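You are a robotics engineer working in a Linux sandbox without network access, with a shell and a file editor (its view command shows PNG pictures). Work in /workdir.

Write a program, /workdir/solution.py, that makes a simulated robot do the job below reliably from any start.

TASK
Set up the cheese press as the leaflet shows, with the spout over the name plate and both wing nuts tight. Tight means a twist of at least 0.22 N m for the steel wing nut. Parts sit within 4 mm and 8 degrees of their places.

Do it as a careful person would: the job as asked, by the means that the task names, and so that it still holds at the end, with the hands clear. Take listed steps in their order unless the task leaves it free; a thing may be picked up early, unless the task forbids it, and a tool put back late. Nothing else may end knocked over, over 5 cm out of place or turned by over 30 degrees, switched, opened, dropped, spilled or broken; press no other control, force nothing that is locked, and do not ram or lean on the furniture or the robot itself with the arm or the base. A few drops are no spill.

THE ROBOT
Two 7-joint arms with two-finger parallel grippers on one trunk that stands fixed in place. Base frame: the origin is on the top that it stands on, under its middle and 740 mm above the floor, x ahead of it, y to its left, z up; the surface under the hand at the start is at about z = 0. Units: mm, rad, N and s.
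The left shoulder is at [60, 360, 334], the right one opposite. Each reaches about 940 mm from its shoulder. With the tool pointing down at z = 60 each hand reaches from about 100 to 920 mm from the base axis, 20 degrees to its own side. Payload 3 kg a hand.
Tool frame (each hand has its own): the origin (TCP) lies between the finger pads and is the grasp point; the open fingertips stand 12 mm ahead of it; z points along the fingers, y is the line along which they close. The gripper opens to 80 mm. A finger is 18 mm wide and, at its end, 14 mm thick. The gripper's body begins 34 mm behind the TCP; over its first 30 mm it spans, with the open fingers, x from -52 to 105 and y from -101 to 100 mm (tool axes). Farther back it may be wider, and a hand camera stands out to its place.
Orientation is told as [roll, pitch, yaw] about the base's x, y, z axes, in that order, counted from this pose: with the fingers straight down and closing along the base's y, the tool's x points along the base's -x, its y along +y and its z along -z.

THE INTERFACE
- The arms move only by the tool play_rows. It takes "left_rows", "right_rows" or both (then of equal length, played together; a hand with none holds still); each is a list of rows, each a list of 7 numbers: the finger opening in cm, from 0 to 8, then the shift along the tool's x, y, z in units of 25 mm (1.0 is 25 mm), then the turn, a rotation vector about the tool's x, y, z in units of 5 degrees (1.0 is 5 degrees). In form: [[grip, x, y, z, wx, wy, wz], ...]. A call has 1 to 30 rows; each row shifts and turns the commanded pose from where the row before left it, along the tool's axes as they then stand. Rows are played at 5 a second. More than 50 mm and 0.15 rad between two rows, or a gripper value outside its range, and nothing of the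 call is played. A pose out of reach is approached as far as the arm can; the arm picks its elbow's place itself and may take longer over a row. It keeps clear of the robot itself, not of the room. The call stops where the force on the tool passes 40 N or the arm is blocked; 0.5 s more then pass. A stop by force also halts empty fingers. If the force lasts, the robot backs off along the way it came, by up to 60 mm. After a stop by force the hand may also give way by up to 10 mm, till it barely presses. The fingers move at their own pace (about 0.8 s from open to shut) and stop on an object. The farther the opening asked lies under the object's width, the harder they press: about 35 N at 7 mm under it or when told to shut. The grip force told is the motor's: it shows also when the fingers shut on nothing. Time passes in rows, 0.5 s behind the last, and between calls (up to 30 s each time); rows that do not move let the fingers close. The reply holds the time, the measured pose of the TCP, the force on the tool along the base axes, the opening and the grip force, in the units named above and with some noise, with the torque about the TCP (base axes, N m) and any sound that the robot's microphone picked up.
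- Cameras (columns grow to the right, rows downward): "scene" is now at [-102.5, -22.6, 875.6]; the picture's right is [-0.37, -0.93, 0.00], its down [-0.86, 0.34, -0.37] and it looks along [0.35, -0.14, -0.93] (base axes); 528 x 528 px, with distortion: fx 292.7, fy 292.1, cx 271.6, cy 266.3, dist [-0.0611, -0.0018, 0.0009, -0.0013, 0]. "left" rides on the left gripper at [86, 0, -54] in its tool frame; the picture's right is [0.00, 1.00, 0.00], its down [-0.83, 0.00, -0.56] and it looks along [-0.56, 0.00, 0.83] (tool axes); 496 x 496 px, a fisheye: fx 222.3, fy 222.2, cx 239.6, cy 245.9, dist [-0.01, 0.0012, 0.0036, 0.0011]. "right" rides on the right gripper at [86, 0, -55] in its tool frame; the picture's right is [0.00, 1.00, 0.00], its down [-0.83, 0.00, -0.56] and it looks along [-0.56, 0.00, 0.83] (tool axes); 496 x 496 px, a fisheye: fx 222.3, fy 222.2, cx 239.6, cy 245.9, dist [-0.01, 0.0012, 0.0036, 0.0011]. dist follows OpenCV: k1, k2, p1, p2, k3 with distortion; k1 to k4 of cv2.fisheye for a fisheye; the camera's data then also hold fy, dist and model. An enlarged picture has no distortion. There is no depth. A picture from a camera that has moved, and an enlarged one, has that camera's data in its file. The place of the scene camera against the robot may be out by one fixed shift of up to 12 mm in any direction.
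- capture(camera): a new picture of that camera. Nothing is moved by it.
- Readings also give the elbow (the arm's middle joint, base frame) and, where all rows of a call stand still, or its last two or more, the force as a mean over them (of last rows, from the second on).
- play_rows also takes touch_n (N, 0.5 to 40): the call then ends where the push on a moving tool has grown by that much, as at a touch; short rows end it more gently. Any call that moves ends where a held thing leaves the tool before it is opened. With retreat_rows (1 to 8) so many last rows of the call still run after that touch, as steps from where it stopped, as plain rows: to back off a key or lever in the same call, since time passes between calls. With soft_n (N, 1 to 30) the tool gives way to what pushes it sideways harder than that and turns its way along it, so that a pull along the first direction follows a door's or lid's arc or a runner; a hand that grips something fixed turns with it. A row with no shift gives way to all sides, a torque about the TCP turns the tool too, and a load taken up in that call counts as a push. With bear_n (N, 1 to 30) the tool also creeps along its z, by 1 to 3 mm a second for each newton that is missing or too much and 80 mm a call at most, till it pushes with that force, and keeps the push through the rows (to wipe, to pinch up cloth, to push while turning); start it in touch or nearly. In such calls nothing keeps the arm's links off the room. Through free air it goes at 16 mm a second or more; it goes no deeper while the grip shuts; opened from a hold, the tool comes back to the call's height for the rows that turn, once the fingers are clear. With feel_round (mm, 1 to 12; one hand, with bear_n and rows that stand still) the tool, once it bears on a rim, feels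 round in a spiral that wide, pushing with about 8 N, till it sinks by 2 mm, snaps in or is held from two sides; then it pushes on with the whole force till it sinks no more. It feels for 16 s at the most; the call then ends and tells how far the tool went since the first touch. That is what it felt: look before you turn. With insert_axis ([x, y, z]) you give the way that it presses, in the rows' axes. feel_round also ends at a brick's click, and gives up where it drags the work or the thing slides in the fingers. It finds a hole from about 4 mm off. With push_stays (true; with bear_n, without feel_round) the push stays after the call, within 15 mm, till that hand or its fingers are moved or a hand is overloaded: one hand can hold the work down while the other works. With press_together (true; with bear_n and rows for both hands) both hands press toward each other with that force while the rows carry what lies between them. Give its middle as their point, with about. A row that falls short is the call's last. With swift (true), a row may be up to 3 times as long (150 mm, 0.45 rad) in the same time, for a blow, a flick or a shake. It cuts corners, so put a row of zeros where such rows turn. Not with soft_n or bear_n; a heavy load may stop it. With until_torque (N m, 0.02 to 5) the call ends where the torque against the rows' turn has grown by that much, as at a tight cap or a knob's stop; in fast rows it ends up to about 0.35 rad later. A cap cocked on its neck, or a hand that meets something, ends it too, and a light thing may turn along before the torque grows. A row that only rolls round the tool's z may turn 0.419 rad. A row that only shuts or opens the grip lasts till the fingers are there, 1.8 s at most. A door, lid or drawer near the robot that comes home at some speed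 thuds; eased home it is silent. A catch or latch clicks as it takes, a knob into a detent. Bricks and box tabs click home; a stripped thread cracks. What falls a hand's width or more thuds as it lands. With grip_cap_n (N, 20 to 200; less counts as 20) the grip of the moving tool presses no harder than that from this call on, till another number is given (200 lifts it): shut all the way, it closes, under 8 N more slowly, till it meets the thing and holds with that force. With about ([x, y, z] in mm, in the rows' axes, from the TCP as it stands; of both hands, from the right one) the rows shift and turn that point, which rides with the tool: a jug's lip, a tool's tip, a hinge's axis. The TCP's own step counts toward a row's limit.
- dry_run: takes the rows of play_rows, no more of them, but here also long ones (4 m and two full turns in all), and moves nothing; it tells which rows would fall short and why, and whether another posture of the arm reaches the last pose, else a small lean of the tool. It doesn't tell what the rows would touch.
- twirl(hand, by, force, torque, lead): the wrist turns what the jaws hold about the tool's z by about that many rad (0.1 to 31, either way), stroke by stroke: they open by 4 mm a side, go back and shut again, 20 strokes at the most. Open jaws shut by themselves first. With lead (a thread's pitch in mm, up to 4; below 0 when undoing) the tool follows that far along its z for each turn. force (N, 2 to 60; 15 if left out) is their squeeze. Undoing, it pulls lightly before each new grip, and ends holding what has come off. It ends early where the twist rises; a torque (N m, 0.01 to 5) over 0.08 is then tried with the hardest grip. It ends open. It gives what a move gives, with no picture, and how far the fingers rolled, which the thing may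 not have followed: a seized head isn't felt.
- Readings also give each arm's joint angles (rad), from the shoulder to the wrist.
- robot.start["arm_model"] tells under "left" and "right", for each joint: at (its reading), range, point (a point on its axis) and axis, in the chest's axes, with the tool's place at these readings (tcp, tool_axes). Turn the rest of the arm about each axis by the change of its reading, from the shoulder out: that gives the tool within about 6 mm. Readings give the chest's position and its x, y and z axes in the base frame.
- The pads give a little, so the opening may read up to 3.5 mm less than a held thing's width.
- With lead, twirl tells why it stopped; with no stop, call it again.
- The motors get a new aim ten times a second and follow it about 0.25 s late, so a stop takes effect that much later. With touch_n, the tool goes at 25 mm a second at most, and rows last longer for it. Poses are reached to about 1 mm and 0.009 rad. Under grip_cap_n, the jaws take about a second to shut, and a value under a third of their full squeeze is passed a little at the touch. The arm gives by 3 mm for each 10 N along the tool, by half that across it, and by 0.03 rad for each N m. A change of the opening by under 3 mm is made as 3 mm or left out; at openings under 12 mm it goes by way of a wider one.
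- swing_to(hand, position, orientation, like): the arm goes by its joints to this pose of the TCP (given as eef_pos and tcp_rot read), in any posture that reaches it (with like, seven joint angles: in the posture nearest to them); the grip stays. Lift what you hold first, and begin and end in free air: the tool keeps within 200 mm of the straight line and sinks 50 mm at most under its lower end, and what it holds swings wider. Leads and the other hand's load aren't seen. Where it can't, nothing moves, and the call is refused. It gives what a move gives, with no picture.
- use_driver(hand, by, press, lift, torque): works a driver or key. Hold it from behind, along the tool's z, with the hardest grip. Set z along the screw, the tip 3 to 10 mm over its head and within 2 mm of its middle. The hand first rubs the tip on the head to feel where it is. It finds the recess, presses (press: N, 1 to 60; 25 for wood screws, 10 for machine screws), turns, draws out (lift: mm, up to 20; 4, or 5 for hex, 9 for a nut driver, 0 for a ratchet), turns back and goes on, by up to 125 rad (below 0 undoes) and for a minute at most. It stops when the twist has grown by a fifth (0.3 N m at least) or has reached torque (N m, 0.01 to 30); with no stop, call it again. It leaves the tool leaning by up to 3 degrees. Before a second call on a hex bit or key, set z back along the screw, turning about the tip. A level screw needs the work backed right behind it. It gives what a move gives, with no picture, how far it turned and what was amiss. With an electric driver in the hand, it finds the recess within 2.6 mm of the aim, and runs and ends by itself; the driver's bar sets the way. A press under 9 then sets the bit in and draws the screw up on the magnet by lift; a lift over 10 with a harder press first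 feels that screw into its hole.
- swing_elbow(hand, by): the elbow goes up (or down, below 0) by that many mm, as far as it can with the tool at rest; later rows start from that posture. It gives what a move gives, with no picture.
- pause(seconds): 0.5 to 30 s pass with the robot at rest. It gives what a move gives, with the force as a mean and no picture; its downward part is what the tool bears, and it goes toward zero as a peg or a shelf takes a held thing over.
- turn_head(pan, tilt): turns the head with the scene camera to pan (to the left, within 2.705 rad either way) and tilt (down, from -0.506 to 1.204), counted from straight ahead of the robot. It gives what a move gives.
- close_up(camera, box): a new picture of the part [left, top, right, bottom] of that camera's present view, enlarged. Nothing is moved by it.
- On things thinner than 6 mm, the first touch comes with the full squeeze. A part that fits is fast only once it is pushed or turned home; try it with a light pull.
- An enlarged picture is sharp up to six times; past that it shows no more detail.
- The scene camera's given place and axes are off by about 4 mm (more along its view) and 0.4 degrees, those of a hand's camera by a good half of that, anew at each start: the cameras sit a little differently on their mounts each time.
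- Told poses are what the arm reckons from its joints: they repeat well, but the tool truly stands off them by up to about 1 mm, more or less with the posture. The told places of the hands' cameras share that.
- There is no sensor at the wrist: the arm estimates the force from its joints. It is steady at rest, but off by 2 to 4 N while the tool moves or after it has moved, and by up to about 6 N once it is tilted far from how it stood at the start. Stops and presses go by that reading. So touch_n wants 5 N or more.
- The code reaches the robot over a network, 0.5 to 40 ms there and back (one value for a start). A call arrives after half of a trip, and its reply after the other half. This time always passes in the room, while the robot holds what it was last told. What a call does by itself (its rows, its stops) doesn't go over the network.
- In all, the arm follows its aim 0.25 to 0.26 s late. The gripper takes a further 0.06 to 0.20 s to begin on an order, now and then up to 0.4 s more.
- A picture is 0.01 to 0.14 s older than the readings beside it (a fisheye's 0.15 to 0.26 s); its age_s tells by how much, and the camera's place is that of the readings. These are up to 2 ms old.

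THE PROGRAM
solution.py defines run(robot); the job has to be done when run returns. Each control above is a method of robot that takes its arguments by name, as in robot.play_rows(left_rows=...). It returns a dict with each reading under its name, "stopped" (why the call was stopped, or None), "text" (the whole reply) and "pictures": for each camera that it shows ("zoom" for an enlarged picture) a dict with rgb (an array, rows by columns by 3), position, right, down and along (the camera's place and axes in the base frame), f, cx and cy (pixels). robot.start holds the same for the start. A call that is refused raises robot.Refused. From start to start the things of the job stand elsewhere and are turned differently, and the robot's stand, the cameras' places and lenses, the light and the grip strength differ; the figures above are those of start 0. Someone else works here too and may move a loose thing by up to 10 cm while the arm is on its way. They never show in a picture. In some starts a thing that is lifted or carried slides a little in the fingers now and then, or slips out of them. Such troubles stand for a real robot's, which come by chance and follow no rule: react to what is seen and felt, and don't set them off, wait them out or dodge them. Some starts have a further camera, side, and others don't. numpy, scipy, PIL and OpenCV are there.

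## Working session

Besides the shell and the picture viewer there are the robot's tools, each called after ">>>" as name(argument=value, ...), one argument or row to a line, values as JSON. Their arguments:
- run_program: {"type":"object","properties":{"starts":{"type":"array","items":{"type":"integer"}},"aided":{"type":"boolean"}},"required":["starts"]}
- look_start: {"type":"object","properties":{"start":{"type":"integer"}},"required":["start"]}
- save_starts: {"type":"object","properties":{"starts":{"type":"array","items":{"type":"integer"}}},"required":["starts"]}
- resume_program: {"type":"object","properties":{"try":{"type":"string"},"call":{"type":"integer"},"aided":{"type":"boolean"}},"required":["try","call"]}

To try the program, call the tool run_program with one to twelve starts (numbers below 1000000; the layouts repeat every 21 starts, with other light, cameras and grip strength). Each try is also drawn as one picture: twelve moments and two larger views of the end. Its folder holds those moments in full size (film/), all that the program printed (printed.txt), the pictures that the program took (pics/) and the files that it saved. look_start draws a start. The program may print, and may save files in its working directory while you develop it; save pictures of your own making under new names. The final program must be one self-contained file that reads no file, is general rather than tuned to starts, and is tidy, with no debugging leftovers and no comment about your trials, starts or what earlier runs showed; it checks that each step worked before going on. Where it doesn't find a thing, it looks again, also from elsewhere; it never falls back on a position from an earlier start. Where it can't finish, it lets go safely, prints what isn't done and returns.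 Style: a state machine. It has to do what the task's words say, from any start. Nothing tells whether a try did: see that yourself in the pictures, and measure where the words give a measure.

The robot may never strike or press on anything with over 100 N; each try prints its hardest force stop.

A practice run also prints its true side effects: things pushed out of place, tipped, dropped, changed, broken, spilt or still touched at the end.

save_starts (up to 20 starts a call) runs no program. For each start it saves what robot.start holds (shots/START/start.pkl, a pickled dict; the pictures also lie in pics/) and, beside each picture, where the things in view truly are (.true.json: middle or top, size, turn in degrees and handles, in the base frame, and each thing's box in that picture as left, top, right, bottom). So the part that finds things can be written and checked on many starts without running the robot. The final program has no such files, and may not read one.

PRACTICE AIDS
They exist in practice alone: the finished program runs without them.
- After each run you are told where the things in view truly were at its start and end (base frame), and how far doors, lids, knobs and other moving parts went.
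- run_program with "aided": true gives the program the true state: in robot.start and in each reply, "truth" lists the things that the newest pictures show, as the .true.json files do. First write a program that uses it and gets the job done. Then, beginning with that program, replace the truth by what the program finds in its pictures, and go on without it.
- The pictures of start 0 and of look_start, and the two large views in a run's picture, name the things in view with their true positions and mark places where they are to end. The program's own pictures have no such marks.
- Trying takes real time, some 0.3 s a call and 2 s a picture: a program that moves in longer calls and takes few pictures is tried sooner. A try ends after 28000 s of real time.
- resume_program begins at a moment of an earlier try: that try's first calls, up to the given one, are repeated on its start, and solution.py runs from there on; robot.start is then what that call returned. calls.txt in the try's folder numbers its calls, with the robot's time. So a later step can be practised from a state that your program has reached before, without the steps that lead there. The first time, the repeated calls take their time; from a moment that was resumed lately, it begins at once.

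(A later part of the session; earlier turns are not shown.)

```bash
cd /workdir; for s in 147 150; do echo == $s; grep -E -B3 '^=PROBE' runs/045_start$s/log.txt | grep -E '^(=PROBE|=refit)' | cut -c1-170; done; grep -E '^(!!|STATE|=refit|=let_in|=plan|=PROBE)' runs/045_start150/log.txt | sed -n 30,140p | cut -c1-150
```

```text
== 147
=refit drip tray True m0.95 n31 at [299.1 -92.2  42. ]
=PROBE positive drip tray found (np.float64(1.8606411029457606), np.float64(0.005434615210317637))
=refit curd hoop False m0.28 n126 at [313.3 -95.7  73.5]
=PROBE negative curd hoop none
=refit curd hoop True m0.69 n136 at [311.3 -93.8  73.5]
=PROBE positive curd hoop found (np.float64(1.1685404506062773), np.float64(2.7488935718910676))
=refit follower False m0.29 n108 at [311.1 -94.1 101.5]
=PROBE negative follower none
=refit follower True m0.66 n82 at [311.7 -95.2 101.5]
=PROBE positive follower found (np.float64(0.7812475553411551), np.float64(2.6179938779914878))
=refit pusher False m0.29 n93 at [311.7 -96.4 122. ]
=PROBE negative pusher none
=refit pusher True m0.68 n103 at [310.3 -93.4 122. ]
=PROBE positive pusher found (np.float64(0.3033813397050375), np.float64(0.5235987755983182))
=refit beam False m0.41 n200 at [310.6 -93.  159. ]
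=PROBE negative beam none
=refit spring False m0.33 n94 at [315.2  -9.2 186. ]
=PROBE negative spring none
=refit spring True m0.82 n104 at [316.6  -6.1 186. ]
=PROBE positive spring found (np.float64(0.5632053669668464), np.float64(2.0943951023930625))
=refit spring False m0.31 n104 at [ 304.7 -184.9  186. ]
=PROBE negative spring none
=refit wing nut False m0.44 n94 at [315.2  -9.2 220.4]
=PROBE negative wing nut none
=refit wing nut True m0.69 n96 at [317.1  -7.  220.4]
=PROBE positive wing nut found (np.float64(1.818700109153356), np.float64(3.118131598632029))
=refit wing nut False m0.47 n94 at [ 304.7 -184.9  220.4]
=PROBE negative wing nut none
== 150
=refit drip tray True m0.67 n42 at [350.  196.1  42. ]
=PROBE positive drip tray found (np.float64(1.3174489714108928), np.float64(0.007944118653065326))
=refit curd hoop False m0.27 n126 at [365.3 193.8  73.5]
=PROBE negative curd hoop none
=refit curd hoop True m0.74 n136 at [365.4 195.3  73.5]
=PROBE positive curd hoop found (np.float64(0.6572329332598302), np.float64(2.74889357189107))
=refit follower False m0.27 n106 at [364.7 193.3 101.5]
=PROBE negative follower none
=refit follower True m0.70 n84 at [364.4 194.3 101.5]
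=PROBE positive follower found (np.float64(0.5694287769284677), np.float64(2.094395102393224))
=refit pusher False m0.25 n90 at [364.7 193.5 122. ]
=PROBE negative pusher none
=refit pusher True m0.70 n104 at [364.  194.8 122. ]
=PROBE positive pusher found (np.float64(0.5369344771820452), np.float64(0.5235987755982583))
=refit beam False m0.48 n170 at [364.1 194.  159. ]
=PROBE negative beam none
=refit spring False m0.34 n104 at [369.2 281.9 186. ]
=PROBE negative spring none
=refit spring True m0.83 n104 at [370.3 283.2 186. ]
=PROBE positive spring found (np.float64(1.643687425357528), np.float64(1.0471975511963092))
=refit spring False m0.35 n104 at [360.9 106.5 186. ]
=PROBE negative spring none
STATE check call 145 t146 placed 1 setbacks 0
=refit curd hoop True m0.74 n124 at [364.9 194.9  73.5]
STATE search_press call 149 t149 placed 1 setbacks 0
=refit curd hoop True m0.74 n136 at [365.4 195.3  73.5]
=PROBE positive curd hoop found (np.float64(0.6572329332598302), np.float64(2.74889357189107))
STATE search_press call 156 t155 placed 2 setbacks 0
=refit follower False m0.27 n106 at [364.7 193.3 101.5]
=PROBE negative follower none
STATE choose call 163 t160 placed 2 setbacks 0
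=plan follower right cost 0.7 (0.1 0.2) press grasp [ 0.  0. 30.] lean 0.00 [ 0.46  0.01  0.    2.74 -0.    0.4   0.2 ] [ 1.07  0.29  0.    1.8  -0.  
STATE approach call 163 t160 placed 2 setbacks 0
=refit follower True m0.77 n120 at [ 416.4 -184.9   17.5]
=refit follower True m0.73 n120 at [ 416.6 -184.8   17.5]
STATE grasp call 173 t170 placed 2 setbacks 0
!! grasp: the right arm was hindered: stopped in row 5 (right hand): the held thing left the tool; the commanded pose is now the measured one
STATE recover call 183 t179 placed 2 setbacks 1
STATE survey call 186 t185 placed 2 setbacks 1
STATE choose call 205 t192 placed 2 setbacks 1
=plan follower right cost 0.8 (0.1 0.2) press grasp [ 0.  0. 30.] lean 0.00 [ 0.46  0.    0.    2.74  0.    0.4  -0.07] [ 1.07  0.3  -0.    1.8   0.  
STATE approach call 205 t192 placed 2 setbacks 1
=refit follower True m0.76 n119 at [ 415.7 -185.8   17.5]
=refit follower True m0.72 n120 at [ 415.5 -186.    17.5]
STATE grasp call 215 t207 placed 2 setbacks 1
STATE carry call 225 t216 placed 2 setbacks 1
STATE seat call 230 t221 placed 2 setbacks 1
=let_in follower True foot 84.0
STATE check call 248 t237 placed 2 setbacks 1
=refit follower True m0.72 n83 at [365.  194.5 101.5]
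STATE search_press call 252 t240 placed 2 setbacks 0
=refit follower True m0.70 n84 at [364.4 194.3 101.5]
=PROBE positive follower found (np.float64(0.5694287769284677), np.float64(2.094395102393224))
STATE search_press call 259 t245 placed 3 setbacks 0
=refit pusher False m0.25 n90 at [364.7 193.5 122. ]
=PROBE negative pusher none
STATE choose call 266 t250 placed 3 setbacks 0
=plan pusher left cost 3.3 (0.9 1.1) press grasp [ 0.  0. 41.] lean 0.30 [0.13 0.21 0.   2.34 0.05 0.89 0.1 ] [ 0.58 -0.42 -0.01  2.56 -0.16  1.26 -0.
STATE approach call 266 t250 placed 3 setbacks 0
=refit pusher True m0.79 n102 at [508.  292.5  26. ]
=refit pusher True m0.80 n102 at [507.8 292.6  26. ]
STATE grasp call 279 t264 placed 3 setbacks 0
STATE carry call 289 t274 placed 3 setbacks 0
STATE seat call 293 t277 placed 3 setbacks 0
=let_in pusher True foot 95.9
STATE check call 314 t295 placed 3 setbacks 0
=refit pusher True m0.78 n102 at [364.6 194.8 122. ]
STATE search_press call 318 t298 placed 3 setbacks 0
=refit pusher True m0.70 n104 at [364.  194.8 122. ]
=PROBE positive pusher found (np.float64(0.5369344771820452), np.float64(0.5235987755982583))
STATE search_press call 325 t305 placed 4 setbacks 0
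=refit beam False m0.48 n170 at [364.1 194.  159. ]
=PROBE negative beam none
STATE choose call 331 t310 placed 4 setbacks 0
=plan beam left cost 4.5 (0.3 2.8) press grasp [ 0.  0. 17.] lean 0.30 [ 1.21  0.3  -0.01  2.28 -0.09  0.86 -0.17] [ 0.64 -0.45 -0.02  2.68 -0.3   1.1
STATE approach call 331 t310 placed 4 setbacks 0
=refit beam True m0.97 n154 at [237.7 -78.4  11. ]
=refit beam True m0.97 n112 at [237.9 -78.6  11. ]
STATE grasp call 339 t321 placed 4 setbacks 0
STATE carry call 348 t331 placed 4 setbacks 0
STATE seat call 352 t336 placed 4 setbacks 0
=let_in beam True foot 147.9
STATE check call 375 t357 placed 4 setbacks 0
=refit beam True m0.85 n120 at [365.3 194.  159. ]
STATE search_press call 378 t360 placed 5 setbacks 0
=refit spring False m0.34 n104 at [369.2 281.9 186. ]
=PROBE negative spring none
STATE choose call 385 t368 placed 5 setbacks 0
=plan spring right cost 4.0 (0.0 1.9) press grasp [-4.  0. 28.] lean 0.30 [ 1.39  0.27  0.01  2.29  0.13  0.87 -2.89] [ 1.08  0.45 -0.01  1.62  0.32  
STATE approach call 385 t368 placed 5 setbacks 0
=refit spring True m0.90 n104 at [126.8 102.6  16. ]
=refit spring True m0.84 n103 at [126.6 102.2  16. ]
STATE grasp call 397 t388 placed 5 setbacks 0
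STATE carry call 407 t397 placed 5 setbacks 0
!! carry: the right arm was hindered: stopped (right hand): the held thing left the tool; the commanded pose is now the measured one
STATE recover call 411 t401 placed 5 setbacks 1
STATE survey call 414 t406 placed 5 setbacks 1
STATE choose call 433 t416 placed 5 setbacks 1
=plan spring right cost 3.6 (0.1 1.9) press grasp [ 4.  0. 28.] lean 0.30 [0.94 0.34 0.42 2.3  0.32 0.55 1.33] [ 1.05  0.55 -0.01  1.43  0.33  1.16  1
STATE approach call 433 t416 placed 5 setbacks 1
=refit spring True m0.96 n103 at [135.  165.9  16. ]
=refit spring True m0.94 n103 at [135.3 165.5  16. ]
STATE grasp call 444 t432 placed 5 setbacks 1
STATE carry call 452 t441 placed 5 setbacks 1
STATE seat call 459 t447 placed 5 setbacks 1
=let_in spring True foot 172.8
STATE check call 480 t463 placed 5 setbacks 1
=refit spring True m0.86 n103 at [371.8 282.6 186. ]
STATE search_press call 484 t465 placed 5 setbacks 0
=refit spring True m0.83 n104 at [370.3 283.2 186. ]
=PROBE positive spring found (np.float64(1.643687425357528), np.float64(1.0471975511963092))
STATE search_press call 493 t478 placed 6 setbacks 0
=refit spring False m0.35 n104 at [360.9 106.5 186. ]
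=PROBE negative spring none
STATE choose call 500 t483 placed 6 setbacks 0
=plan spring right cost 6.5 (3.9 2.1) press grasp [ 0.  0. 28.] lean 0.00 [ 1.24  0.48  0.    2.   -0.    0.67  1.5 ] [ 1.    0.07 -0.    2.11  0.    
STATE approach call 500 t483 placed 6 setbacks 0
=refit spring True m0.77 n104 at [262.6 216.3   9. ]
STATE choose call 508 t498 placed 6 setbacks 0
=plan wing nut right cost 7.1 (0.0 4.9) RELAY grasp [0. 5. 9.] lean 1.57 [ 1.26  0.31  0.    2.35 -0.    0.49  1.19] [ 1.15  0.25 -0.37  2.47  0.2   0
STATE approach call 508 t498 placed 6 setbacks 0
=refit wing nut True m0.82 n86 at [214.8 134.1   8.4]
=refit wing nut True m0.73 n84 at [215.  134.    8.4]
STATE grasp call 518 t513 placed 6 setbacks 0
STATE carry call 528 t527 placed 6 setbacks 0
STATE lay_down call 534 t531 placed 6 setbacks 0
STATE choose call 544 t541 placed 6 setbacks 0
!! choose: no arm can move the spring
STATE recover call 544 t541 placed 6 setbacks 1
STATE survey call 546 t555 placed 6 setbacks 1
STATE choose call 563 t562 placed 6 setbacks 1
!! choose: no arm can move the spring
STATE recover call 563 t562 placed 6 setbacks 2
```

View /workdir/runs/045_start150/film.png

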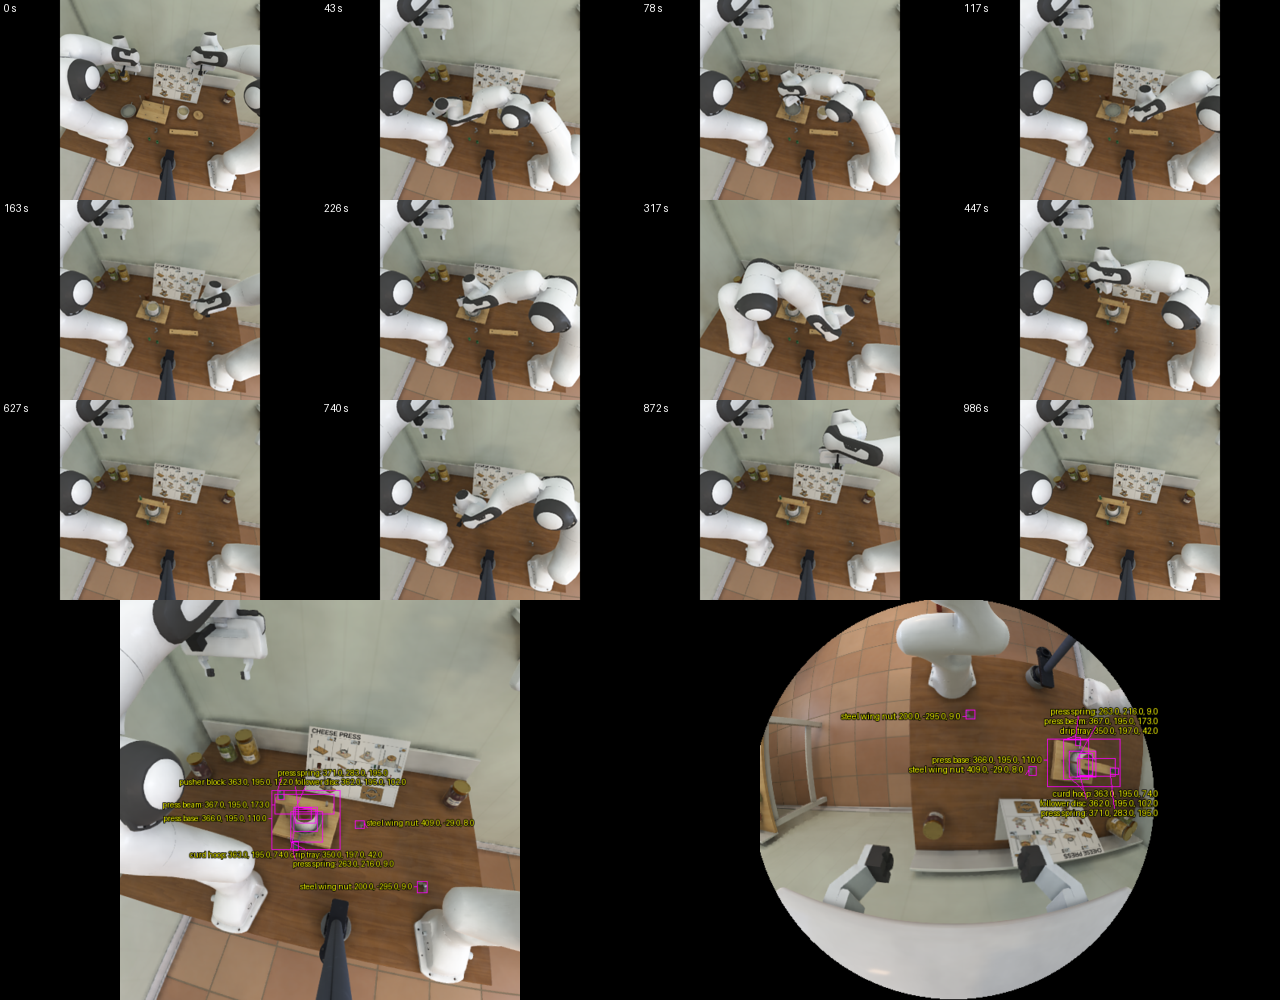

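```bash
cd /workdir && grep -E '^(!!|STATE|=refit|=let_in|=plan|=PROBE|=found spring)' runs/045_start150/log.txt | sed -n '/call 544 t541 placed 6 setbacks 0/,$p' | cut -c1-190
```

```text
STATE choose call 544 t541 placed 6 setbacks 0
!! choose: no arm can move the spring
STATE recover call 544 t541 placed 6 setbacks 1
STATE survey call 546 t555 placed 6 setbacks 1
=found spring 0.91 at [372.1 282.8 186. ]
=found spring 0.57 at [274.5 223.9  16. ]
STATE choose call 563 t562 placed 6 setbacks 1
!! choose: no arm can move the spring
STATE recover call 563 t562 placed 6 setbacks 2
STATE survey call 564 t594 placed 6 setbacks 2
=found spring 0.91 at [372.1 282.8 186. ]
=found spring 0.39 at [262.  195.8  16. ]
STATE search_press call 580 t598 placed 6 setbacks 2
=refit spring False m0.41 n98 at [361.1 106.7 186. ]
STATE choose call 587 t611 placed 6 setbacks 2
=plan spring right cost 7.2 (4.8 2.1) press grasp [ 0.  0. 28.] lean 0.00 [ 1.22  0.44  0.    2.07 -0.    0.64  1.22] [ 1.    0.07 -0.    2.11  0.    0.96  1.06]
STATE approach call 587 t611 placed 6 setbacks 2
=refit spring False m0.48 n104 at [262.  195.8  16. ]
!! approach: the spring is not where it was seen
STATE recover call 592 t618 placed 6 setbacks 3
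STATE survey call 594 t623 placed 6 setbacks 3
=found spring 0.91 at [372.  283.2 186. ]
=found spring 0.79 at [264.2 217.1   9. ]
STATE choose call 616 t639 placed 6 setbacks 3
!! choose: no arm can move the spring
STATE recover call 616 t639 placed 6 setbacks 4
STATE survey call 617 t653 placed 6 setbacks 4
=found spring 0.91 at [372.  283.2 186. ]
=found spring 0.54 at [258.9 200.7  16. ]
STATE choose call 637 t666 placed 6 setbacks 4
=plan spring right cost 6.5 (3.8 2.1) press grasp [ 0.  0. 28.] lean 0.00 [1.23 0.45 0.   2.05 0.   0.64 1.23] [ 1.    0.07 -0.    2.11  0.    0.96  1.06]
STATE approach call 637 t666 placed 6 setbacks 4
=refit spring True m0.49 n101 at [255.9 212.9  16. ]
STATE choose call 644 t679 placed 6 setbacks 4
=plan spring right cost 5.1 (2.7 2.1) press grasp [ 0.  0. 28.] lean 0.00 [ 0.89  0.5   0.36  2.   -0.27  0.68  1.68] [ 1.    0.07 -0.    2.11  0.    0.96  1.58]
STATE approach call 644 t679 placed 6 setbacks 4
=refit spring True m0.79 n104 at [262.7 216.7   9. ]
STATE choose call 649 t683 placed 6 setbacks 4
!! choose: no arm can move the spring
STATE recover call 649 t683 placed 6 setbacks 5
STATE survey call 651 t699 placed 6 setbacks 5
=found spring 0.91 at [372. 283. 186.]
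=found spring 0.56 at [258.4 201.6  16. ]
STATE choose call 673 t716 placed 6 setbacks 5
=plan spring right cost 6.6 (3.9 2.1) press grasp [ 0.  0. 28.] lean 0.00 [ 0.88  0.48  0.36  2.04 -0.26  0.66  1.67] [ 1.    0.07 -0.    2.11  0.    0.96  1.58]
STATE approach call 673 t716 placed 6 setbacks 5
=refit spring True m0.76 n92 at [262.6 216.5   9. ]
STATE choose call 680 t729 placed 6 setbacks 5
!! choose: no arm can move the spring
STATE recover call 680 t729 placed 6 setbacks 6
STATE survey call 682 t743 placed 6 setbacks 6
=found spring 0.91 at [371.4 282.2 186. ]
=found spring 0.91 at [372.1 282.6 186. ]
=found spring 0.91 at [372.4 283.3 186. ]
=found spring 0.54 at [258.9 200.9  16. ]
STATE choose call 740 t781 placed 6 setbacks 6
=plan spring right cost 5.7 (1.8 2.0) press grasp [-4.  0. 28.] lean 0.30 [ 1.68  0.46 -0.4   2.12 -0.23  0.53  1.51] [ 1.49  0.02 -0.43  2.22 -0.37  0.81  1.37]
STATE approach call 740 t781 placed 6 setbacks 6
=refit spring True m0.81 n104 at [262.2 216.4   9. ]
STATE choose call 747 t794 placed 6 setbacks 6
=plan spring right cost 14.2 (8.8 1.0) press grasp [-8.  0. 25.] lean 0.80 [ 0.73  0.61  0.65  2.17 -1.85  0.84 -0.8 ] [ 0.47  0.83  0.83  1.21 -0.37  2.11 -2.83]
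STATE approach call 747 t794 placed 6 setbacks 6
=refit spring True m0.73 n86 at [262.6 214.8   9. ]
=refit spring True m0.68 n80 at [262.5 214.8   9. ]
STATE grasp call 759 t806 placed 6 setbacks 6
!! grasp: the fingers do not get round the spring
STATE recover call 768 t815 placed 6 setbacks 7
STATE survey call 770 t820 placed 6 setbacks 7
=found spring 0.91 at [372.  283.5 186. ]
=found spring 0.91 at [371.9 282.6 186. ]
=found spring 0.91 at [371.3 283.3 186. ]
=found spring 0.52 at [258.5 199.8  16. ]
STATE choose call 830 t864 placed 6 setbacks 7
=plan spring right cost 6.7 (4.0 2.1) press grasp [ 0.  0. 28.] lean 0.00 [ 0.88  0.47  0.36  2.05 -0.26  0.66  1.41] [ 1.    0.07 -0.    2.11  0.    0.96  1.58]
STATE approach call 830 t864 placed 6 setbacks 7
=refit spring False m0.47 n104 at [258.5 199.8  16. ]
!! approach: the spring is not where it was seen
STATE recover call 837 t877 placed 6 setbacks 8
STATE survey call 839 t882 placed 6 setbacks 8
=found spring 0.91 at [372.1 283.6 186. ]
=found spring 0.91 at [371.9 283.1 186. ]
=found spring 0.91 at [371.7 283.4 186. ]
STATE search_press call 897 t920 placed 6 setbacks 8
=refit spring False m0.33 n79 at [360.3 107.4 186. ]
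!! search_press: the spring is not to be seen
STATE recover call 904 t930 placed 6 setbacks 9
STATE survey call 906 t934 placed 6 setbacks 9
=found spring 0.91 at [372.  283.1 186. ]
=found spring 0.91 at [371.7 283.4 186. ]
=found spring 0.91 at [371.9 283.6 186. ]
STATE search_press call 963 t972 placed 6 setbacks 9
=refit spring False m0.33 n82 at [361.2 107.5 186. ]
!! search_press: the spring is not to be seen
STATE give_up call 970 t982 placed 6 setbacks 10
!! Not done: the spring is not in place; the wing nut is not in place; the wing nut is not in place; the wing nuts are not known to be tight
```

```bash
cd /workdir && sed -n '/STATE approach call 747/,/STATE survey call 770/p' runs/045_start150/log.txt | cut -c1-220; sed -n '/STATE grasp call 397/,/STATE survey call 414/p' runs/045_start150/log.txt | cut -c1-220; grep -n "truly\|beam" runs/045_start150/printed.txt | head
```

```text
STATE approach call 747 t794 placed 6 setbacks 6
  #748 swing r t796.8 p[276.8, 179.3, 362.6] r[0.054, -0.304, 0.344] F[-0.9, -0.8, -1.8] T[0.04, -0.16, -0.16] g34.4/0   qerr 0.05 [ 1.58 -0.04 -0.35  2.1  -0.28  0.86  1.04]
  #749 swing r t798.5 p[288.9, 57.4, 191.4] r[-0.873, 0.494, 1.587] F[0.1, -1.7, 1.4] T[0.12, -0.05, 0.18] g34.4/0   qerr 0.03 [ 1.5   0.17 -0.14  2.36 -1.07  1.15  0.28]
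  #750 swing r t800.7 p[232.7, 200.4, 76.8] r[-0.002, 0.771, -2.67] F[0.0, -1.6, 0.0] T[0.15, -0.23, 0.17] g34.4/0   qerr 0.02 [ 0.74  0.6   0.63  2.17 -1.85  0.84 -0.8 ]
  #751 play_ r t801.4 p[232.7, 200.3, 76.8] r[0.0, 0.77, -2.669] F[-0.2, -1.4, 0.3] T[0.12, -0.21, 0.17] g34.4/0    
  #753 pic 304 {'camera': 'right'}
  #754 pic 305 {'camera': 'right', 'box': [199, 230, 278, 309]}
   locate m0.73 n86 moved [ 0.4 -1.5  0. ] 0.3deg
=refit spring True m0.73 n86 at [262.6 214.8   9. ]
  #755 play_ r t803.2 p[232.9, 199.2, 76.5] r[0.0, 0.771, -2.66] F[0.4, -0.7, 0.2] T[0.08, -0.11, 0.11] g34.4/0    
  #756 play_ r t805.3 p[245.6, 205.2, 43.2] r[0.0, 0.77, -2.66] F[-0.4, -1.5, 1.1] T[-0.04, -0.1, 0.3] g34.4/0 {'touch_n': 8}   
  #758 pic 306 {'camera': 'right'}
  #759 pic 307 {'camera': 'right', 'box': [200, 252, 276, 327]}
   locate m0.68 n80 moved [-0.1 -0.1  0. ] -0.3deg
=refit spring True m0.68 n80 at [262.5 214.8   9. ]
   cpu approach 0.3
STATE grasp call 759 t806 placed 6 setbacks 6
  #760 play_ r t807.1 p[244.6, 205.4, 43.4] r[0.0, 0.77, -2.669] F[-1.3, -0.1, 0.4] T[0.1, -0.21, 0.02] g34.4/0    
  #761 play_ r t807.8 p[245.7, 205.7, 43.3] r[0.0, 0.77, -2.669] F[-1.8, -0.3, -0.2] T[0.03, -0.32, -0.1] g34.4/0    
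  #762 play_ r t808.5 p[244.7, 205.2, 42.2] r[0.0, 0.772, -2.669] F[-1.4, -0.3, 0.6] T[0.04, -0.2, 0.06] g34.4/0    
  #763 play_ r t810.8 p[252.4, 209.1, 21.4] r[0.002, 0.772, -2.669] F[-1.4, -2.1, 1.6] T[0.12, -0.19, 0.25] g34.4/0 {'touch_n': 6.0} ["stopped in row 7 (right hand): the force on the tool changed by as much as was asked;
  #764 play_ r t811.5 p[252.3, 209.0, 22.4] r[0.0, 0.77, -2.671] F[-2.7, -2.3, -0.3] T[0.18, -0.14, 0.21] g34.3/0    
  #765 play_ r t812.2 p[252.3, 210.4, 21.0] r[0.002, 0.77, -2.671] F[-4.1, -3.1, 3.7] T[0.06, -0.02, 0.13] g34.2/0 {'touch_n': 6.0}   
  #766 play_ r t813.2 p[252.3, 210.6, 20.8] r[0.002, 0.771, -2.671] F[-1.2, -2.4, 3.1] T[0.03, -0.02, 0.2] g34.3/0 {'touch_n': 6.0} ["stopped in row 3 (right hand): the force on the tool changed by as much as was asked; 
  #767 play_ r t813.9 p[252.3, 210.1, 21.2] r[-0.001, 0.768, -2.671] F[-2.2, -1.5, 0.0] T[0.09, 0.03, 0.16] g34.2/0    
  #768 play_ r t815.2 p[252.3, 210.2, 21.1] r[0.0, 0.77, -2.671] F[-2.3, -3.3, 2.9] T[0.04, -0.05, 0.12] g34.4/0 {'touch_n': 6.0} ["stopped in row 4 (right hand): the force on the tool changed by as much as was asked; th
   cpu grasp 0.0
!! grasp: the fingers do not get round the spring
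STATE recover call 768 t815 placed 6 setbacks 7
  #770 play_ r t819.6 p[253.6, 210.4, 101.7] r[0.0, 0.77, -2.662] F[-0.1, -1.0, -0.4] T[0.18, -0.26, -0.06] g34.4/0    
   cpu recover 0.0
STATE survey call 770 t820 placed 6 setbacks 7
STATE grasp call 397 t388 placed 5 setbacks 0
  #398 play_ r t388.8 p[128.7, 105.4, 55.5] r[0.002, -0.298, -2.093] F[-0.1, -2.4, 2.5] T[0.3, -0.11, 0.04] g34.4/0    
  #399 play_ r t389.5 p[128.7, 105.4, 55.5] r[0.002, -0.298, -2.093] F[0.1, -2.3, 2.6] T[0.3, -0.09, 0.04] g34.4/0    
  #400 play_ r t390.2 p[128.1, 105.6, 56.9] r[-0.003, -0.302, -2.096] F[0.6, -1.9, 0.5] T[0.24, -0.04, -0.01] g34.4/0    
  #401 play_ r t392.1 p[128.6, 105.0, 31.3] r[-0.003, -0.302, -2.096] F[0.6, -2.1, 0.9] T[0.22, -0.12, -0.04] g34.4/0 {'touch_n': 6.0}   
  #402 play_ r t393.2 p[128.5, 105.2, 27.4] r[-0.003, -0.302, -2.096] F[1.2, -1.9, 0.7] T[0.12, 0.05, -0.05] g34.4/0 {'touch_n': 6.0}   
  #403 play_ r t394.1 p[128.5, 105.2, 27.4] r[-0.003, -0.302, -2.096] F[1.0, -1.8, 0.7] T[0.12, 0.04, -0.05] g16.6/39    
  #405 pic 128 {'camera': 'right'}
  #406 pic 129 {'camera': 'right', 'box': [201, 272, 281, 352]}
  #407 play_ r t397.1 p[128.9, 105.6, 118.2] r[-0.003, -0.302, -2.096] F[-0.7, -1.6, -0.5] T[0.15, -0.17, -0.2] g16.6/39    
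   cpu grasp 0.1
STATE carry call 407 t397 placed 5 setbacks 0
  #409 pic 130 {'camera': 'right'}
  #410 pic 131 {'camera': 'right', 'box': [203, 271, 286, 354]}
=grip spring [0.91, 0.91, 0.58, 0.72, 0.63, 0.65, 0.84, 0.61, 0.83] [ 4.   1.2 27.5] at [127.6 101.2 106.4]
  #411 swing r t400.6 p[274.4, 239.5, 214.1] r[0.003, -0.305, 2.805] F[0.1, -1.3, -1.1] T[0.03, -0.14, -0.11] g0.0/28  ['heard: thud', 'stopped (right hand): the held thing left the tool; the commanded pose is now the me
   cpu carry 0.3
!! carry: the right arm was hindered: stopped (right hand): the held thing left the tool; the commanded pose is now the measured one
STATE recover call 411 t401 placed 5 setbacks 1
  #413 play_ r t404.3 p[272.0, 238.9, 212.9] r[0.005, -0.305, 2.81] F[0.7, -1.3, -0.5] T[0.18, -0.1, -0.03] g34.0/0    
  #414 play_ r t406.2 p[271.9, 238.8, 293.0] r[0.003, -0.305, 2.81] F[-1.0, -0.9, -1.6] T[0.03, -0.15, -0.26] g34.0/0    
   cpu recover 0.0
STATE survey call 414 t406 placed 5 setbacks 1
```

```bash
cd /workdir && cat src/d_plan.py
```

```text
# ---------------------------------------------------------------------------------------------
# Planning: postures and ways that keep clear of the room
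# ---------------------------------------------------------------------------------------------
PARK = np.array([0.0, -0.28, 0.0, 1.57, 0.0, 2.2, 0.0])
# Postures of the idle arm: parked, or raised with its shoulder turned out of the way.
IDLE = [PARK, *(np.array([yaw, -0.3, 0.0, 1.0, 0.0, 1.6, 0.0]) for yaw in (1.1, -1.1))]
LEAST_CLEARANCE = 3.0
# The mast with its foot, bracket and head, and the feet of the arms with the room that the robot keeps round them.
ROBOT_SOLIDS = [prism(0, 0, 0, 96, 56), prism(-22, 0, 64, 118, 14, (86, 18)), prism(-90, 0, 784, 1000, 106),
                *(prism(-0.22 * (z - 90), 0, z, z + 60, 27) for z in range(100, 400, 60)),
                prism(-130, 0, 400, 800, 31, (50, 0)),
                *(solid for y in (-360, 360) for solid in (
                    prism(-8, y, 0, 26, 14, (77, 83)), prism(-20, y, 0, 138, 34, (55, 50)),
                    prism(60, y, 0, 180, 97), prism(60, y, 48, 150, 101)))]


@dataclass
class Reach:
    """A posture from which one of the asked ways can be played as straight rows."""
    hand: Hand
    index: int
    entry: np.ndarray
    idle: np.ndarray
    cost: float

    def cost_from(self, q):
        return self.cost + joint_distance(self.entry, q)


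def joint_distance(a, b):
    """The cost of going from one posture to another; rolling the forearm over costs most."""
    change = np.abs(a - b)
    return 0.08 * change.sum(-1) + 1.5 * np.maximum(0, change[..., 4] - 1.5)


class Planner:
    """The leeway is how far a way may cut into the room that the robot is thought to keep round itself."""

    def __init__(self, hands):
        self.hands = hands
        self.solids = {}
        self.shunned = []
        self.leeway = 0.0
        self.random = np.random.default_rng(0)

    def other(self, hand):
        return next(h for h in self.hands if h is not hand)

    def clearance(self, hand, q, load, touches=(), other=PARK):
        """The least room round the arm in each posture. Fingers and load may meet the things in touches."""
        fingers = np.vstack([FINGER_BALLS + (0, load.gap / 2, 0, 0)] * 2)
        fingers[len(FINGER_BALLS):, 1] *= -1
        carried = np.vstack([HAND_BALLS, fingers, load.balls])
        centres = hand.chain.balls(q, carried)
        radii = np.r_[LINK_BALLS[:, 4], carried[:, 3]]
        links, body = len(LINK_BALLS), len(LINK_BALLS) + len(HAND_BALLS)
        joint = LINK_BALLS[:, 0]
        margin = np.r_[np.where(joint < 5, 12.0, 5.0), np.zeros(len(carried))]

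        firm = [solid for name, solids in self.solids.items() if name not in touches for solid in solids]
        room = prism_distance(centres, firm)
        room[:, :body] = np.minimum(room[:, :body], prism_distance(
            centres[:, :body], [solid for name in touches for solid in self.solids.get(name, ())]))
        above = slice(0, body if "table" in touches else None)
        room[:, above] = np.minimum(room[:, above], centres[:, above, 2])

        wrist, trunk, forearm = links - 8, int((joint < 2).sum()), int((joint < 5).sum())
        room[:, trunk:] = np.minimum(room[:, trunk:], prism_distance(centres[:, trunk:], ROBOT_SOLIDS) + self.leeway)
        least = (room - radii - margin).min(1)

        def apart(own, others, their_radii):
            a, b = centres[:, own].astype(np.float32), others.astype(np.float32)
            square = (a * a).sum(2)[:, :, None] + (b * b).sum(2)[:, None] - 2 * a @ b.transpose(0, 2, 1)
            return (np.sqrt(np.maximum(square, 0)) - their_radii.astype(np.float32)).min(2) - radii[own]

        mate = self.other(hand).chain.balls(other[None], WHOLE_HAND)
        to_mate = apart(slice(None), mate, np.r_[LINK_BALLS[:, 4], WHOLE_HAND[:, 3]]) - margin
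        return np.min([least, to_mate.min(1) - 16,
                       apart(slice(wrist, None), centres[:, :trunk], radii[:trunk]).min(1) - 13,
                       apart(slice(links, None), centres[:, trunk:forearm], radii[trunk:forearm]).min(1) + 5], 0)

    def reaches(self, hand, ways, load, touches=(), costs=None, idle=PARK):
        """Ranks postures for the ways. Each way lists poses from its innermost one out to its entry."""
        if not ways:
            return []
        chain = hand.chain
        p = np.array([[pose.p for pose in way] for way in ways])
        rot = np.array([[pose.R for pose in way] for way in ways])
        q, index = chain.guesses(p[:, 0], rot[:, 0])
        q, good = chain.solve(q, p[index, 0], rot[index, 0], 14)
        good &= chain.slack(q) > 0.04
        q, index = q[good], index[good]
        if len(q):
            good = self.clearance(hand, q, load, touches, idle) > LEAST_CLEARANCE
            q, index = q[good], index[good]
        path = q[:, None]
        for leg in range(1, p.shape[1]):
            if not len(path):
                break
            length = np.linalg.norm(p[:, leg] - p[:, leg - 1], axis=1).max() / 30
            angle = np.linalg.norm(turn_between(rot[0, leg - 1], rot[0, leg])) / 0.2
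            more, good = chain.follow(path[:, -1], p[index, leg], rot[index, leg], int(max(length, angle)) + 1)
            good &= chain.slack(more).min(1) > 0.04
            path, index = np.concatenate([path, more[:, 1:]], 1)[good], index[good]
        if not len(path):
            return []
        room = self.clearance(hand, path.reshape(-1, 7), load, touches, idle).reshape(len(path), -1).min(1)
        key, entry = path[:, 0], path[:, -1]
        cost = (np.maximum(0, 28 - room) ** 2 / 120 + 25 * np.maximum(0, 0.35 - chain.slack(path).min(1)) ** 2
                + 0.35 * key[:, 2] ** 2 + 0.2 * key[:, 4] ** 2)
        for pose in (pose for own, pose in self.shunned if own is hand):
            away = (((p - pose.p) / 90) ** 2).sum(2) + 12 * ((rot - pose.R) ** 2).sum((2, 3))
            cost += 12 * np.exp(-away.min(1))[index]
        if costs is not None:
            cost += np.asarray(costs)[index]
        return [Reach(hand, index[k], entry[k], idle, cost[k]) for k in np.argsort(cost) if room[k] > LEAST_CLEARANCE]

    def route(self, hand, start, goal, load, other=PARK):
        """Postures that lead from the start to the goal by straight moves of the joints, or None."""
        chain, ends = hand.chain, np.array([start, goal])
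        end_p, end_rot = chain.tool(ends)
        end_room = self.clearance(hand, ends, load, other=other) - 2
        if end_room[1] < -5:
            return None
        steepest = np.cos(min(np.pi, np.arccos(np.clip(-end_rot[:, 2, 2].max(), -1, 1)) + load.tilt))

        def free(q, room):
            p, rot = chain.tool(q)
            need = (end_room + room ** 2 / 2700 * np.linalg.norm(p[:, None] - end_p, axis=2)).min(1)
            clear = self.clearance(hand, q, load, other=other) >= np.minimum(need, room)
            return clear & (-rot[:, 2, 2] >= steepest) & (p[:, 2] > end_p[:, 2].min() - 25)

        def free_legs(starts, stops, room):
            starts, stops = np.broadcast_arrays(np.atleast_2d(starts), np.atleast_2d(stops))
            good = np.ones(len(starts), bool)
            for step in (0.3, 0.03):
                legs = [np.linspace(a, b, int(np.abs(b - a).max() / step) + 2)
                        for a, b in zip(starts[good], stops[good])]
                if legs:
                    firsts = np.cumsum([0] + [len(leg) for leg in legs[:-1]])
                    good[good] = np.logical_and.reduceat(free(np.vstack(legs), room), firsts)
            return good

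        def length(a, b):
            return np.linalg.norm((a - b) * (1, 1, 1, 1, 0.5, 0.5, 0.2), axis=-1)

        rises = np.tile([60.0, 140, 220, 300, 380], 2)[:, None] * UP
        lifted = chain.follow(ends.repeat(5, 0), end_p.repeat(5, 0) + rises, end_rot.repeat(5, 0), 6)[0][:, -1]
        for room, count, spread in ((20, 12, 0.15), (18, 70, 0.3), (10, 140, 0.5), (5, 240, 0.7)):
            if free_legs(*ends, room)[0]:
                return list(ends)
            first, last = lifted[self.random.integers(0, 5, count)], lifted[self.random.integers(5, 10, count)]
            vias = first + (last - first) * self.random.random((count, 1)) + self.random.normal(0, spread, (count, 7))
            if len(load.balls):
                p, rot = chain.tool(vias)
                vias = chain.solve(vias, p, np.array([tool_down(heading(-r[:, 0])) for r in rot]), 3)[0]
            vias = np.vstack([lifted, np.clip(vias, chain.low + 0.1, chain.high - 0.1)])
            vias = vias[free(vias, room)]
            if not len(vias):
                continue
            near, far = free_legs(ends[0], vias, room), free_legs(vias, goal, room)
            pairs = np.array([(a, b) for a in np.flatnonzero(near) for b in np.flatnonzero(far)], int).reshape(-1, 2)
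            a, b = vias[pairs[:, 0]], vias[pairs[:, 1]]
            order = np.argsort(length(ends[0], a) + length(a, b) + length(b, goal) + 0.5 * (pairs[:, 0] != pairs[:, 1]))
            for batch in np.array_split(order[:160], 8):
                for k in batch[free_legs(a[batch], b[batch], room)]:
                    return [ends[0], a[k], b[k], goal]
        return None

    def leg(self, hand, goal, halvings=3):
        """Swings along a checked leg, and tells whether the arm kept to it.

        The robot picks a way of its own for a swing that bows, sinks or tips a load much, so such legs go in halves.
        """
        p, rot = hand.chain.tool(np.linspace(hand.q, goal, 13))
        bow = np.linalg.norm(p - np.linspace(p[0], p[-1], 13), axis=1).max()
        sink = min(p[0, 2], p[-1, 2]) - p[:, 2].min()
        tips = len(hand.load.balls) and (rot[:, 2] @ rot[0, 2]).min() < np.cos(0.3)
        if not halvings or (bow < 130 and sink < 30 and not tips):
            try:
                hand.swing(goal)
                return np.abs(hand.q - goal).max() < 0.35
            except Refusal:
                if not halvings:
                    hand.move(hand.chain.pose(goal))
                    return np.abs(hand.q - goal).max() < 0.35
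        return self.leg(hand, (hand.q + goal) / 2, halvings - 1) and self.leg(hand, goal, halvings - 1)

    def travel(self, hand, goal):
        """Takes the arm to the posture, planning anew where it strays."""
        for _ in range(3):
            way = self.route(hand, hand.q, goal, hand.load, self.other(hand).q)
            if way is None:
                break
            if all(self.leg(hand, b) for a, b in zip(way, way[1:]) if np.abs(a - b).max() > 0.01):
                return
            if np.abs(hand.q - goal).max() < 0.7 and hand.pose.apart(hand.chain.pose(goal))[0] < 5:
                return
        raise Refusal(f"no free way for the {hand.side} arm")

    def enter(self, reaches, near=None):
        """Takes an arm to the entry of the best reach that it can get to, with the other arm out of the way."""
        for reach in sorted(reaches, key=lambda r: r.cost_from(r.hand.q if near is None else near))[:5]:
            try:
                self.send_off(self.other(reach.hand), reach.idle)
                self.travel(reach.hand, reach.entry)
                return reach
            except Refusal:
                continue
        raise Refusal("no arm can get there")

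    def allows(self, hand, goal, touches):
        """Whether straight rows from where the arm stands get to the goal, and keep clear."""
        path, there = hand.chain.follow(hand.q[None], goal.p[None], goal.R[None], 5)
        return (there[0] and hand.chain.slack(path).min() > 0.02
                and self.clearance(hand, path[0], hand.load, touches, self.other(hand).q).min() > LEAST_CLEARANCE)

    def headroom(self, hand):
        """How far the hand should go straight up to get clear of all round it."""
        rises = np.arange(0, 281, 20.0)
        goals = hand.pose.p + rises[:, None] * UP
        path = hand.chain.follow(hand.q[None], goals[-1:], hand.pose.R[None], len(rises) - 1)[0][0]
        room = self.clearance(hand, path, hand.load, other=self.other(hand).q)
        bulk = self.clearance(hand, path, hand.load, list(self.solids.keys() - {"room"}), self.other(hand).q)
        there = (np.linalg.norm(hand.chain.tool(path)[0] - goals, axis=1) < 2) & (bulk > min(bulk[0] - 2, 3))
        there = np.logical_and.accumulate(there)
        return rises[(np.minimum(room, 25) + 0.2 * np.minimum(rises, 80) - 0.01 * rises - 1e3 * ~there).argmax()]

    def park(self, hand, posture=PARK):
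        if np.abs(hand.q - posture).max() > 0.1:
            self.travel(hand, posture)

    def send_off(self, hand, posture=PARK):
        """Parks the arm; the other one gives way first if it has to."""
        try:
            self.park(hand, posture)
        except Refusal:
            self.park(self.other(hand))
            self.park(hand, posture)
```

```bash
cd /workdir && ls runs/045_start150/film runs/045_start150/pics | head -30; grep -n "pic" runs/045_start150/log.txt | grep -v box | sed -n '/#49[0-9]/,$p' | cut -c1-60 | tr '\n' ' ' | cut -c1-3000; cat mont.py 2>/dev/null || cat dev/mont.py
```

```text
runs/045_start150/film:
00_0s.png
01_43s.png
02_78s.png
03_117s.png
04_163s.png
05_226s.png
06_317s.png
07_447s.png
08_627s.png
09_740s.png
10_872s.png
11_986s.png

runs/045_start150/pics:
000_left.json
000_left.png
000_right.json
000_right.png
000_scene.json
000_scene.png
011_left.json
011_left.png
012_zoom.json
012_zoom.png
015_right.json
015_right.png
016_zoom.json
016_zoom.png
020_left.json
714:  #491 pic 164 {'camera': 'left'} 725:  #498 pic 166 {'camera': 'left'} 742:  #507 pic 168 {'camera': 'right'} 755:  #512 pic 170 {'camera': 'right'} 761:  #517 pic 172 {'camera': 'right'} 773:  #526 pic 174 {'camera': 'right'} 778:  #530 pic 176 {'camera': 'right'} 786:  #536 pic 178 {'camera': 'right'} 805:  #549 pic 180 {'camera': 'left'} 812:  #557 pic 187 {'camera': 'right'} 839:  #566 pic 194 {'camera': 'left'} 846:  #574 pic 201 {'camera': 'right'} 871:  #585 pic 208 {'camera': 'right'} 884:  #591 pic 210 {'camera': 'right'} 899:  #599 pic 212 {'camera': 'left'} 908:  #609 pic 219 {'camera': 'right'} 937:  #620 pic 226 {'camera': 'left'} 946:  #630 pic 233 {'camera': 'right'} 976:  #643 pic 240 {'camera': 'right'} 989:  #648 pic 242 {'camera': 'right'} 1006: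  #656 pic 244 {'camera': 'left'} 1015:  #666 pic 251 {'camera': 'right'} 1045:  #679 pic 258 {'camera': 'right'} 1062:  #687 pic 260 {'camera': 'left'} 1071:  #697 pic 267 {'camera': 'right'} 1091:  #706 pic 274 {'camera': 'left'} 1098:  #714 pic 281 {'camera': 'right'} 1118:  #723 pic 288 {'camera': 'left'} 1127:  #733 pic 295 {'camera': 'right'} 1157:  #746 pic 302 {'camera': 'right'} 1172:  #753 pic 304 {'camera': 'right'} 1178:  #758 pic 306 {'camera': 'right'} 1203:  #776 pic 308 {'camera': 'left'} 1212:  #786 pic 315 {'camera': 'right'} 1232:  #795 pic 322 {'camera': 'left'} 1240:  #804 pic 329 {'camera': 'right'} 1260:  #813 pic 336 {'camera': 'left'} 1269:  #823 pic 343 {'camera': 'right'} 1299:  #836 pic 350 {'camera': 'right'} 1314:  #844 pic 352 {'camera': 'left'} 1323:  #854 pic 359 {'camera': 'right'} 1343:  #863 pic 366 {'camera': 'left'} 1350:  #871 pic 373 {'camera': 'right'} 1370:  #880 pic 380 {'camera': 'left'} 1379:  #890 pic 387 {'camera': 'right'} 1404:  #902 pic 394 {'camera': 'right'} 1417:  #909 pic 396 {'camera': 'left'} 1424:  #917 pic 403 {'camera': 'right'} 1444:  #926 pic 410 {'camera': 'left'} 1453:  #936 pic 417 {'camera': 'right'} 1474:  #946 pic 424 {'camera': 'left'} 1483:  #956 pic 431 {'camera': 'right'} 1508:  #968 pic 438 {'camera': 'right'} 
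import sys, cv2, numpy as np
def montage(files, out, cols, size=None):
    ims=[]
    for f in files:
        im=cv2.imread(f) if isinstance(f,str) else f
        if size: im=cv2.resize(im,(size,size),interpolation=cv2.INTER_AREA)
        if isinstance(f,str):
            cv2.putText(im,'/'.join(f.split('/')[-3:]).replace('/pics','').replace('.png',''),(3,14),cv2.FONT_HERSHEY_SIMPLEX,0.45,(0,255,255),1)
        ims.append(im)
    h=max(i.shape[0] for i in ims); w=max(i.shape[1] for i in ims)
    rows=(len(ims)+cols-1)//cols
    M=np.zeros((rows*h,cols*w,3),np.uint8)
    for i,im in enumerate(ims):
        M[(i//cols)*h:(i//cols)*h+im.shape[0],(i%cols)*w:(i%cols)*w+im.shape[1]]=im
    cv2.imwrite(out,M)
if __name__=='__main__':
    montage(sys.argv[4:],sys.argv[1],int(sys.argv[2]),int(sys.argv[3]) or None)
```

```bash
cd /workdir && P=runs/045_start150/pics; python3 mont.py /tmp/m.png 4 400 $P/498_*.png $P/507_*.png $P/585_*.png $P/591_*.png $P/643_*.png $P/648_*.png $P/679_*.png $P/746_*.png $P/753_*.png $P/758_*.png $P/836_*.png $P/902_*.png
```

```text
[ WARN:0@0.008] global loadsave.cpp:275 findDecoder imread_('runs/045_start150/pics/498_*.png'): can't open/read file: check file path/integrity
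Traceback (most recent call last):
  File "/workdir/mont.py", line 17, in <module>
    montage(sys.argv[4:],sys.argv[1],int(sys.argv[2]),int(sys.argv[3]) or None)
    ~~~~~~~^^^^^^^^^^^^^^^^^^^^^^^^^^^^^^^^^^^^^^^^^^^^^^^^^^^^^^^^^^^^^^^^^^^^
  File "/workdir/mont.py", line 6, in montage
    if size: im=cv2.resize(im,(size,size),interpolation=cv2.INTER_AREA)
                ~~~~~~~~~~^^^^^^^^^^^^^^^^^^^^^^^^^^^^^^^^^^^^^^^^^^^^^
cv2.error: OpenCV(4.12.0) /io/opencv/modules/imgproc/src/resize.cpp:4208: error: (-215:Assertion failed) !ssize.empty() in function 'resize'
```

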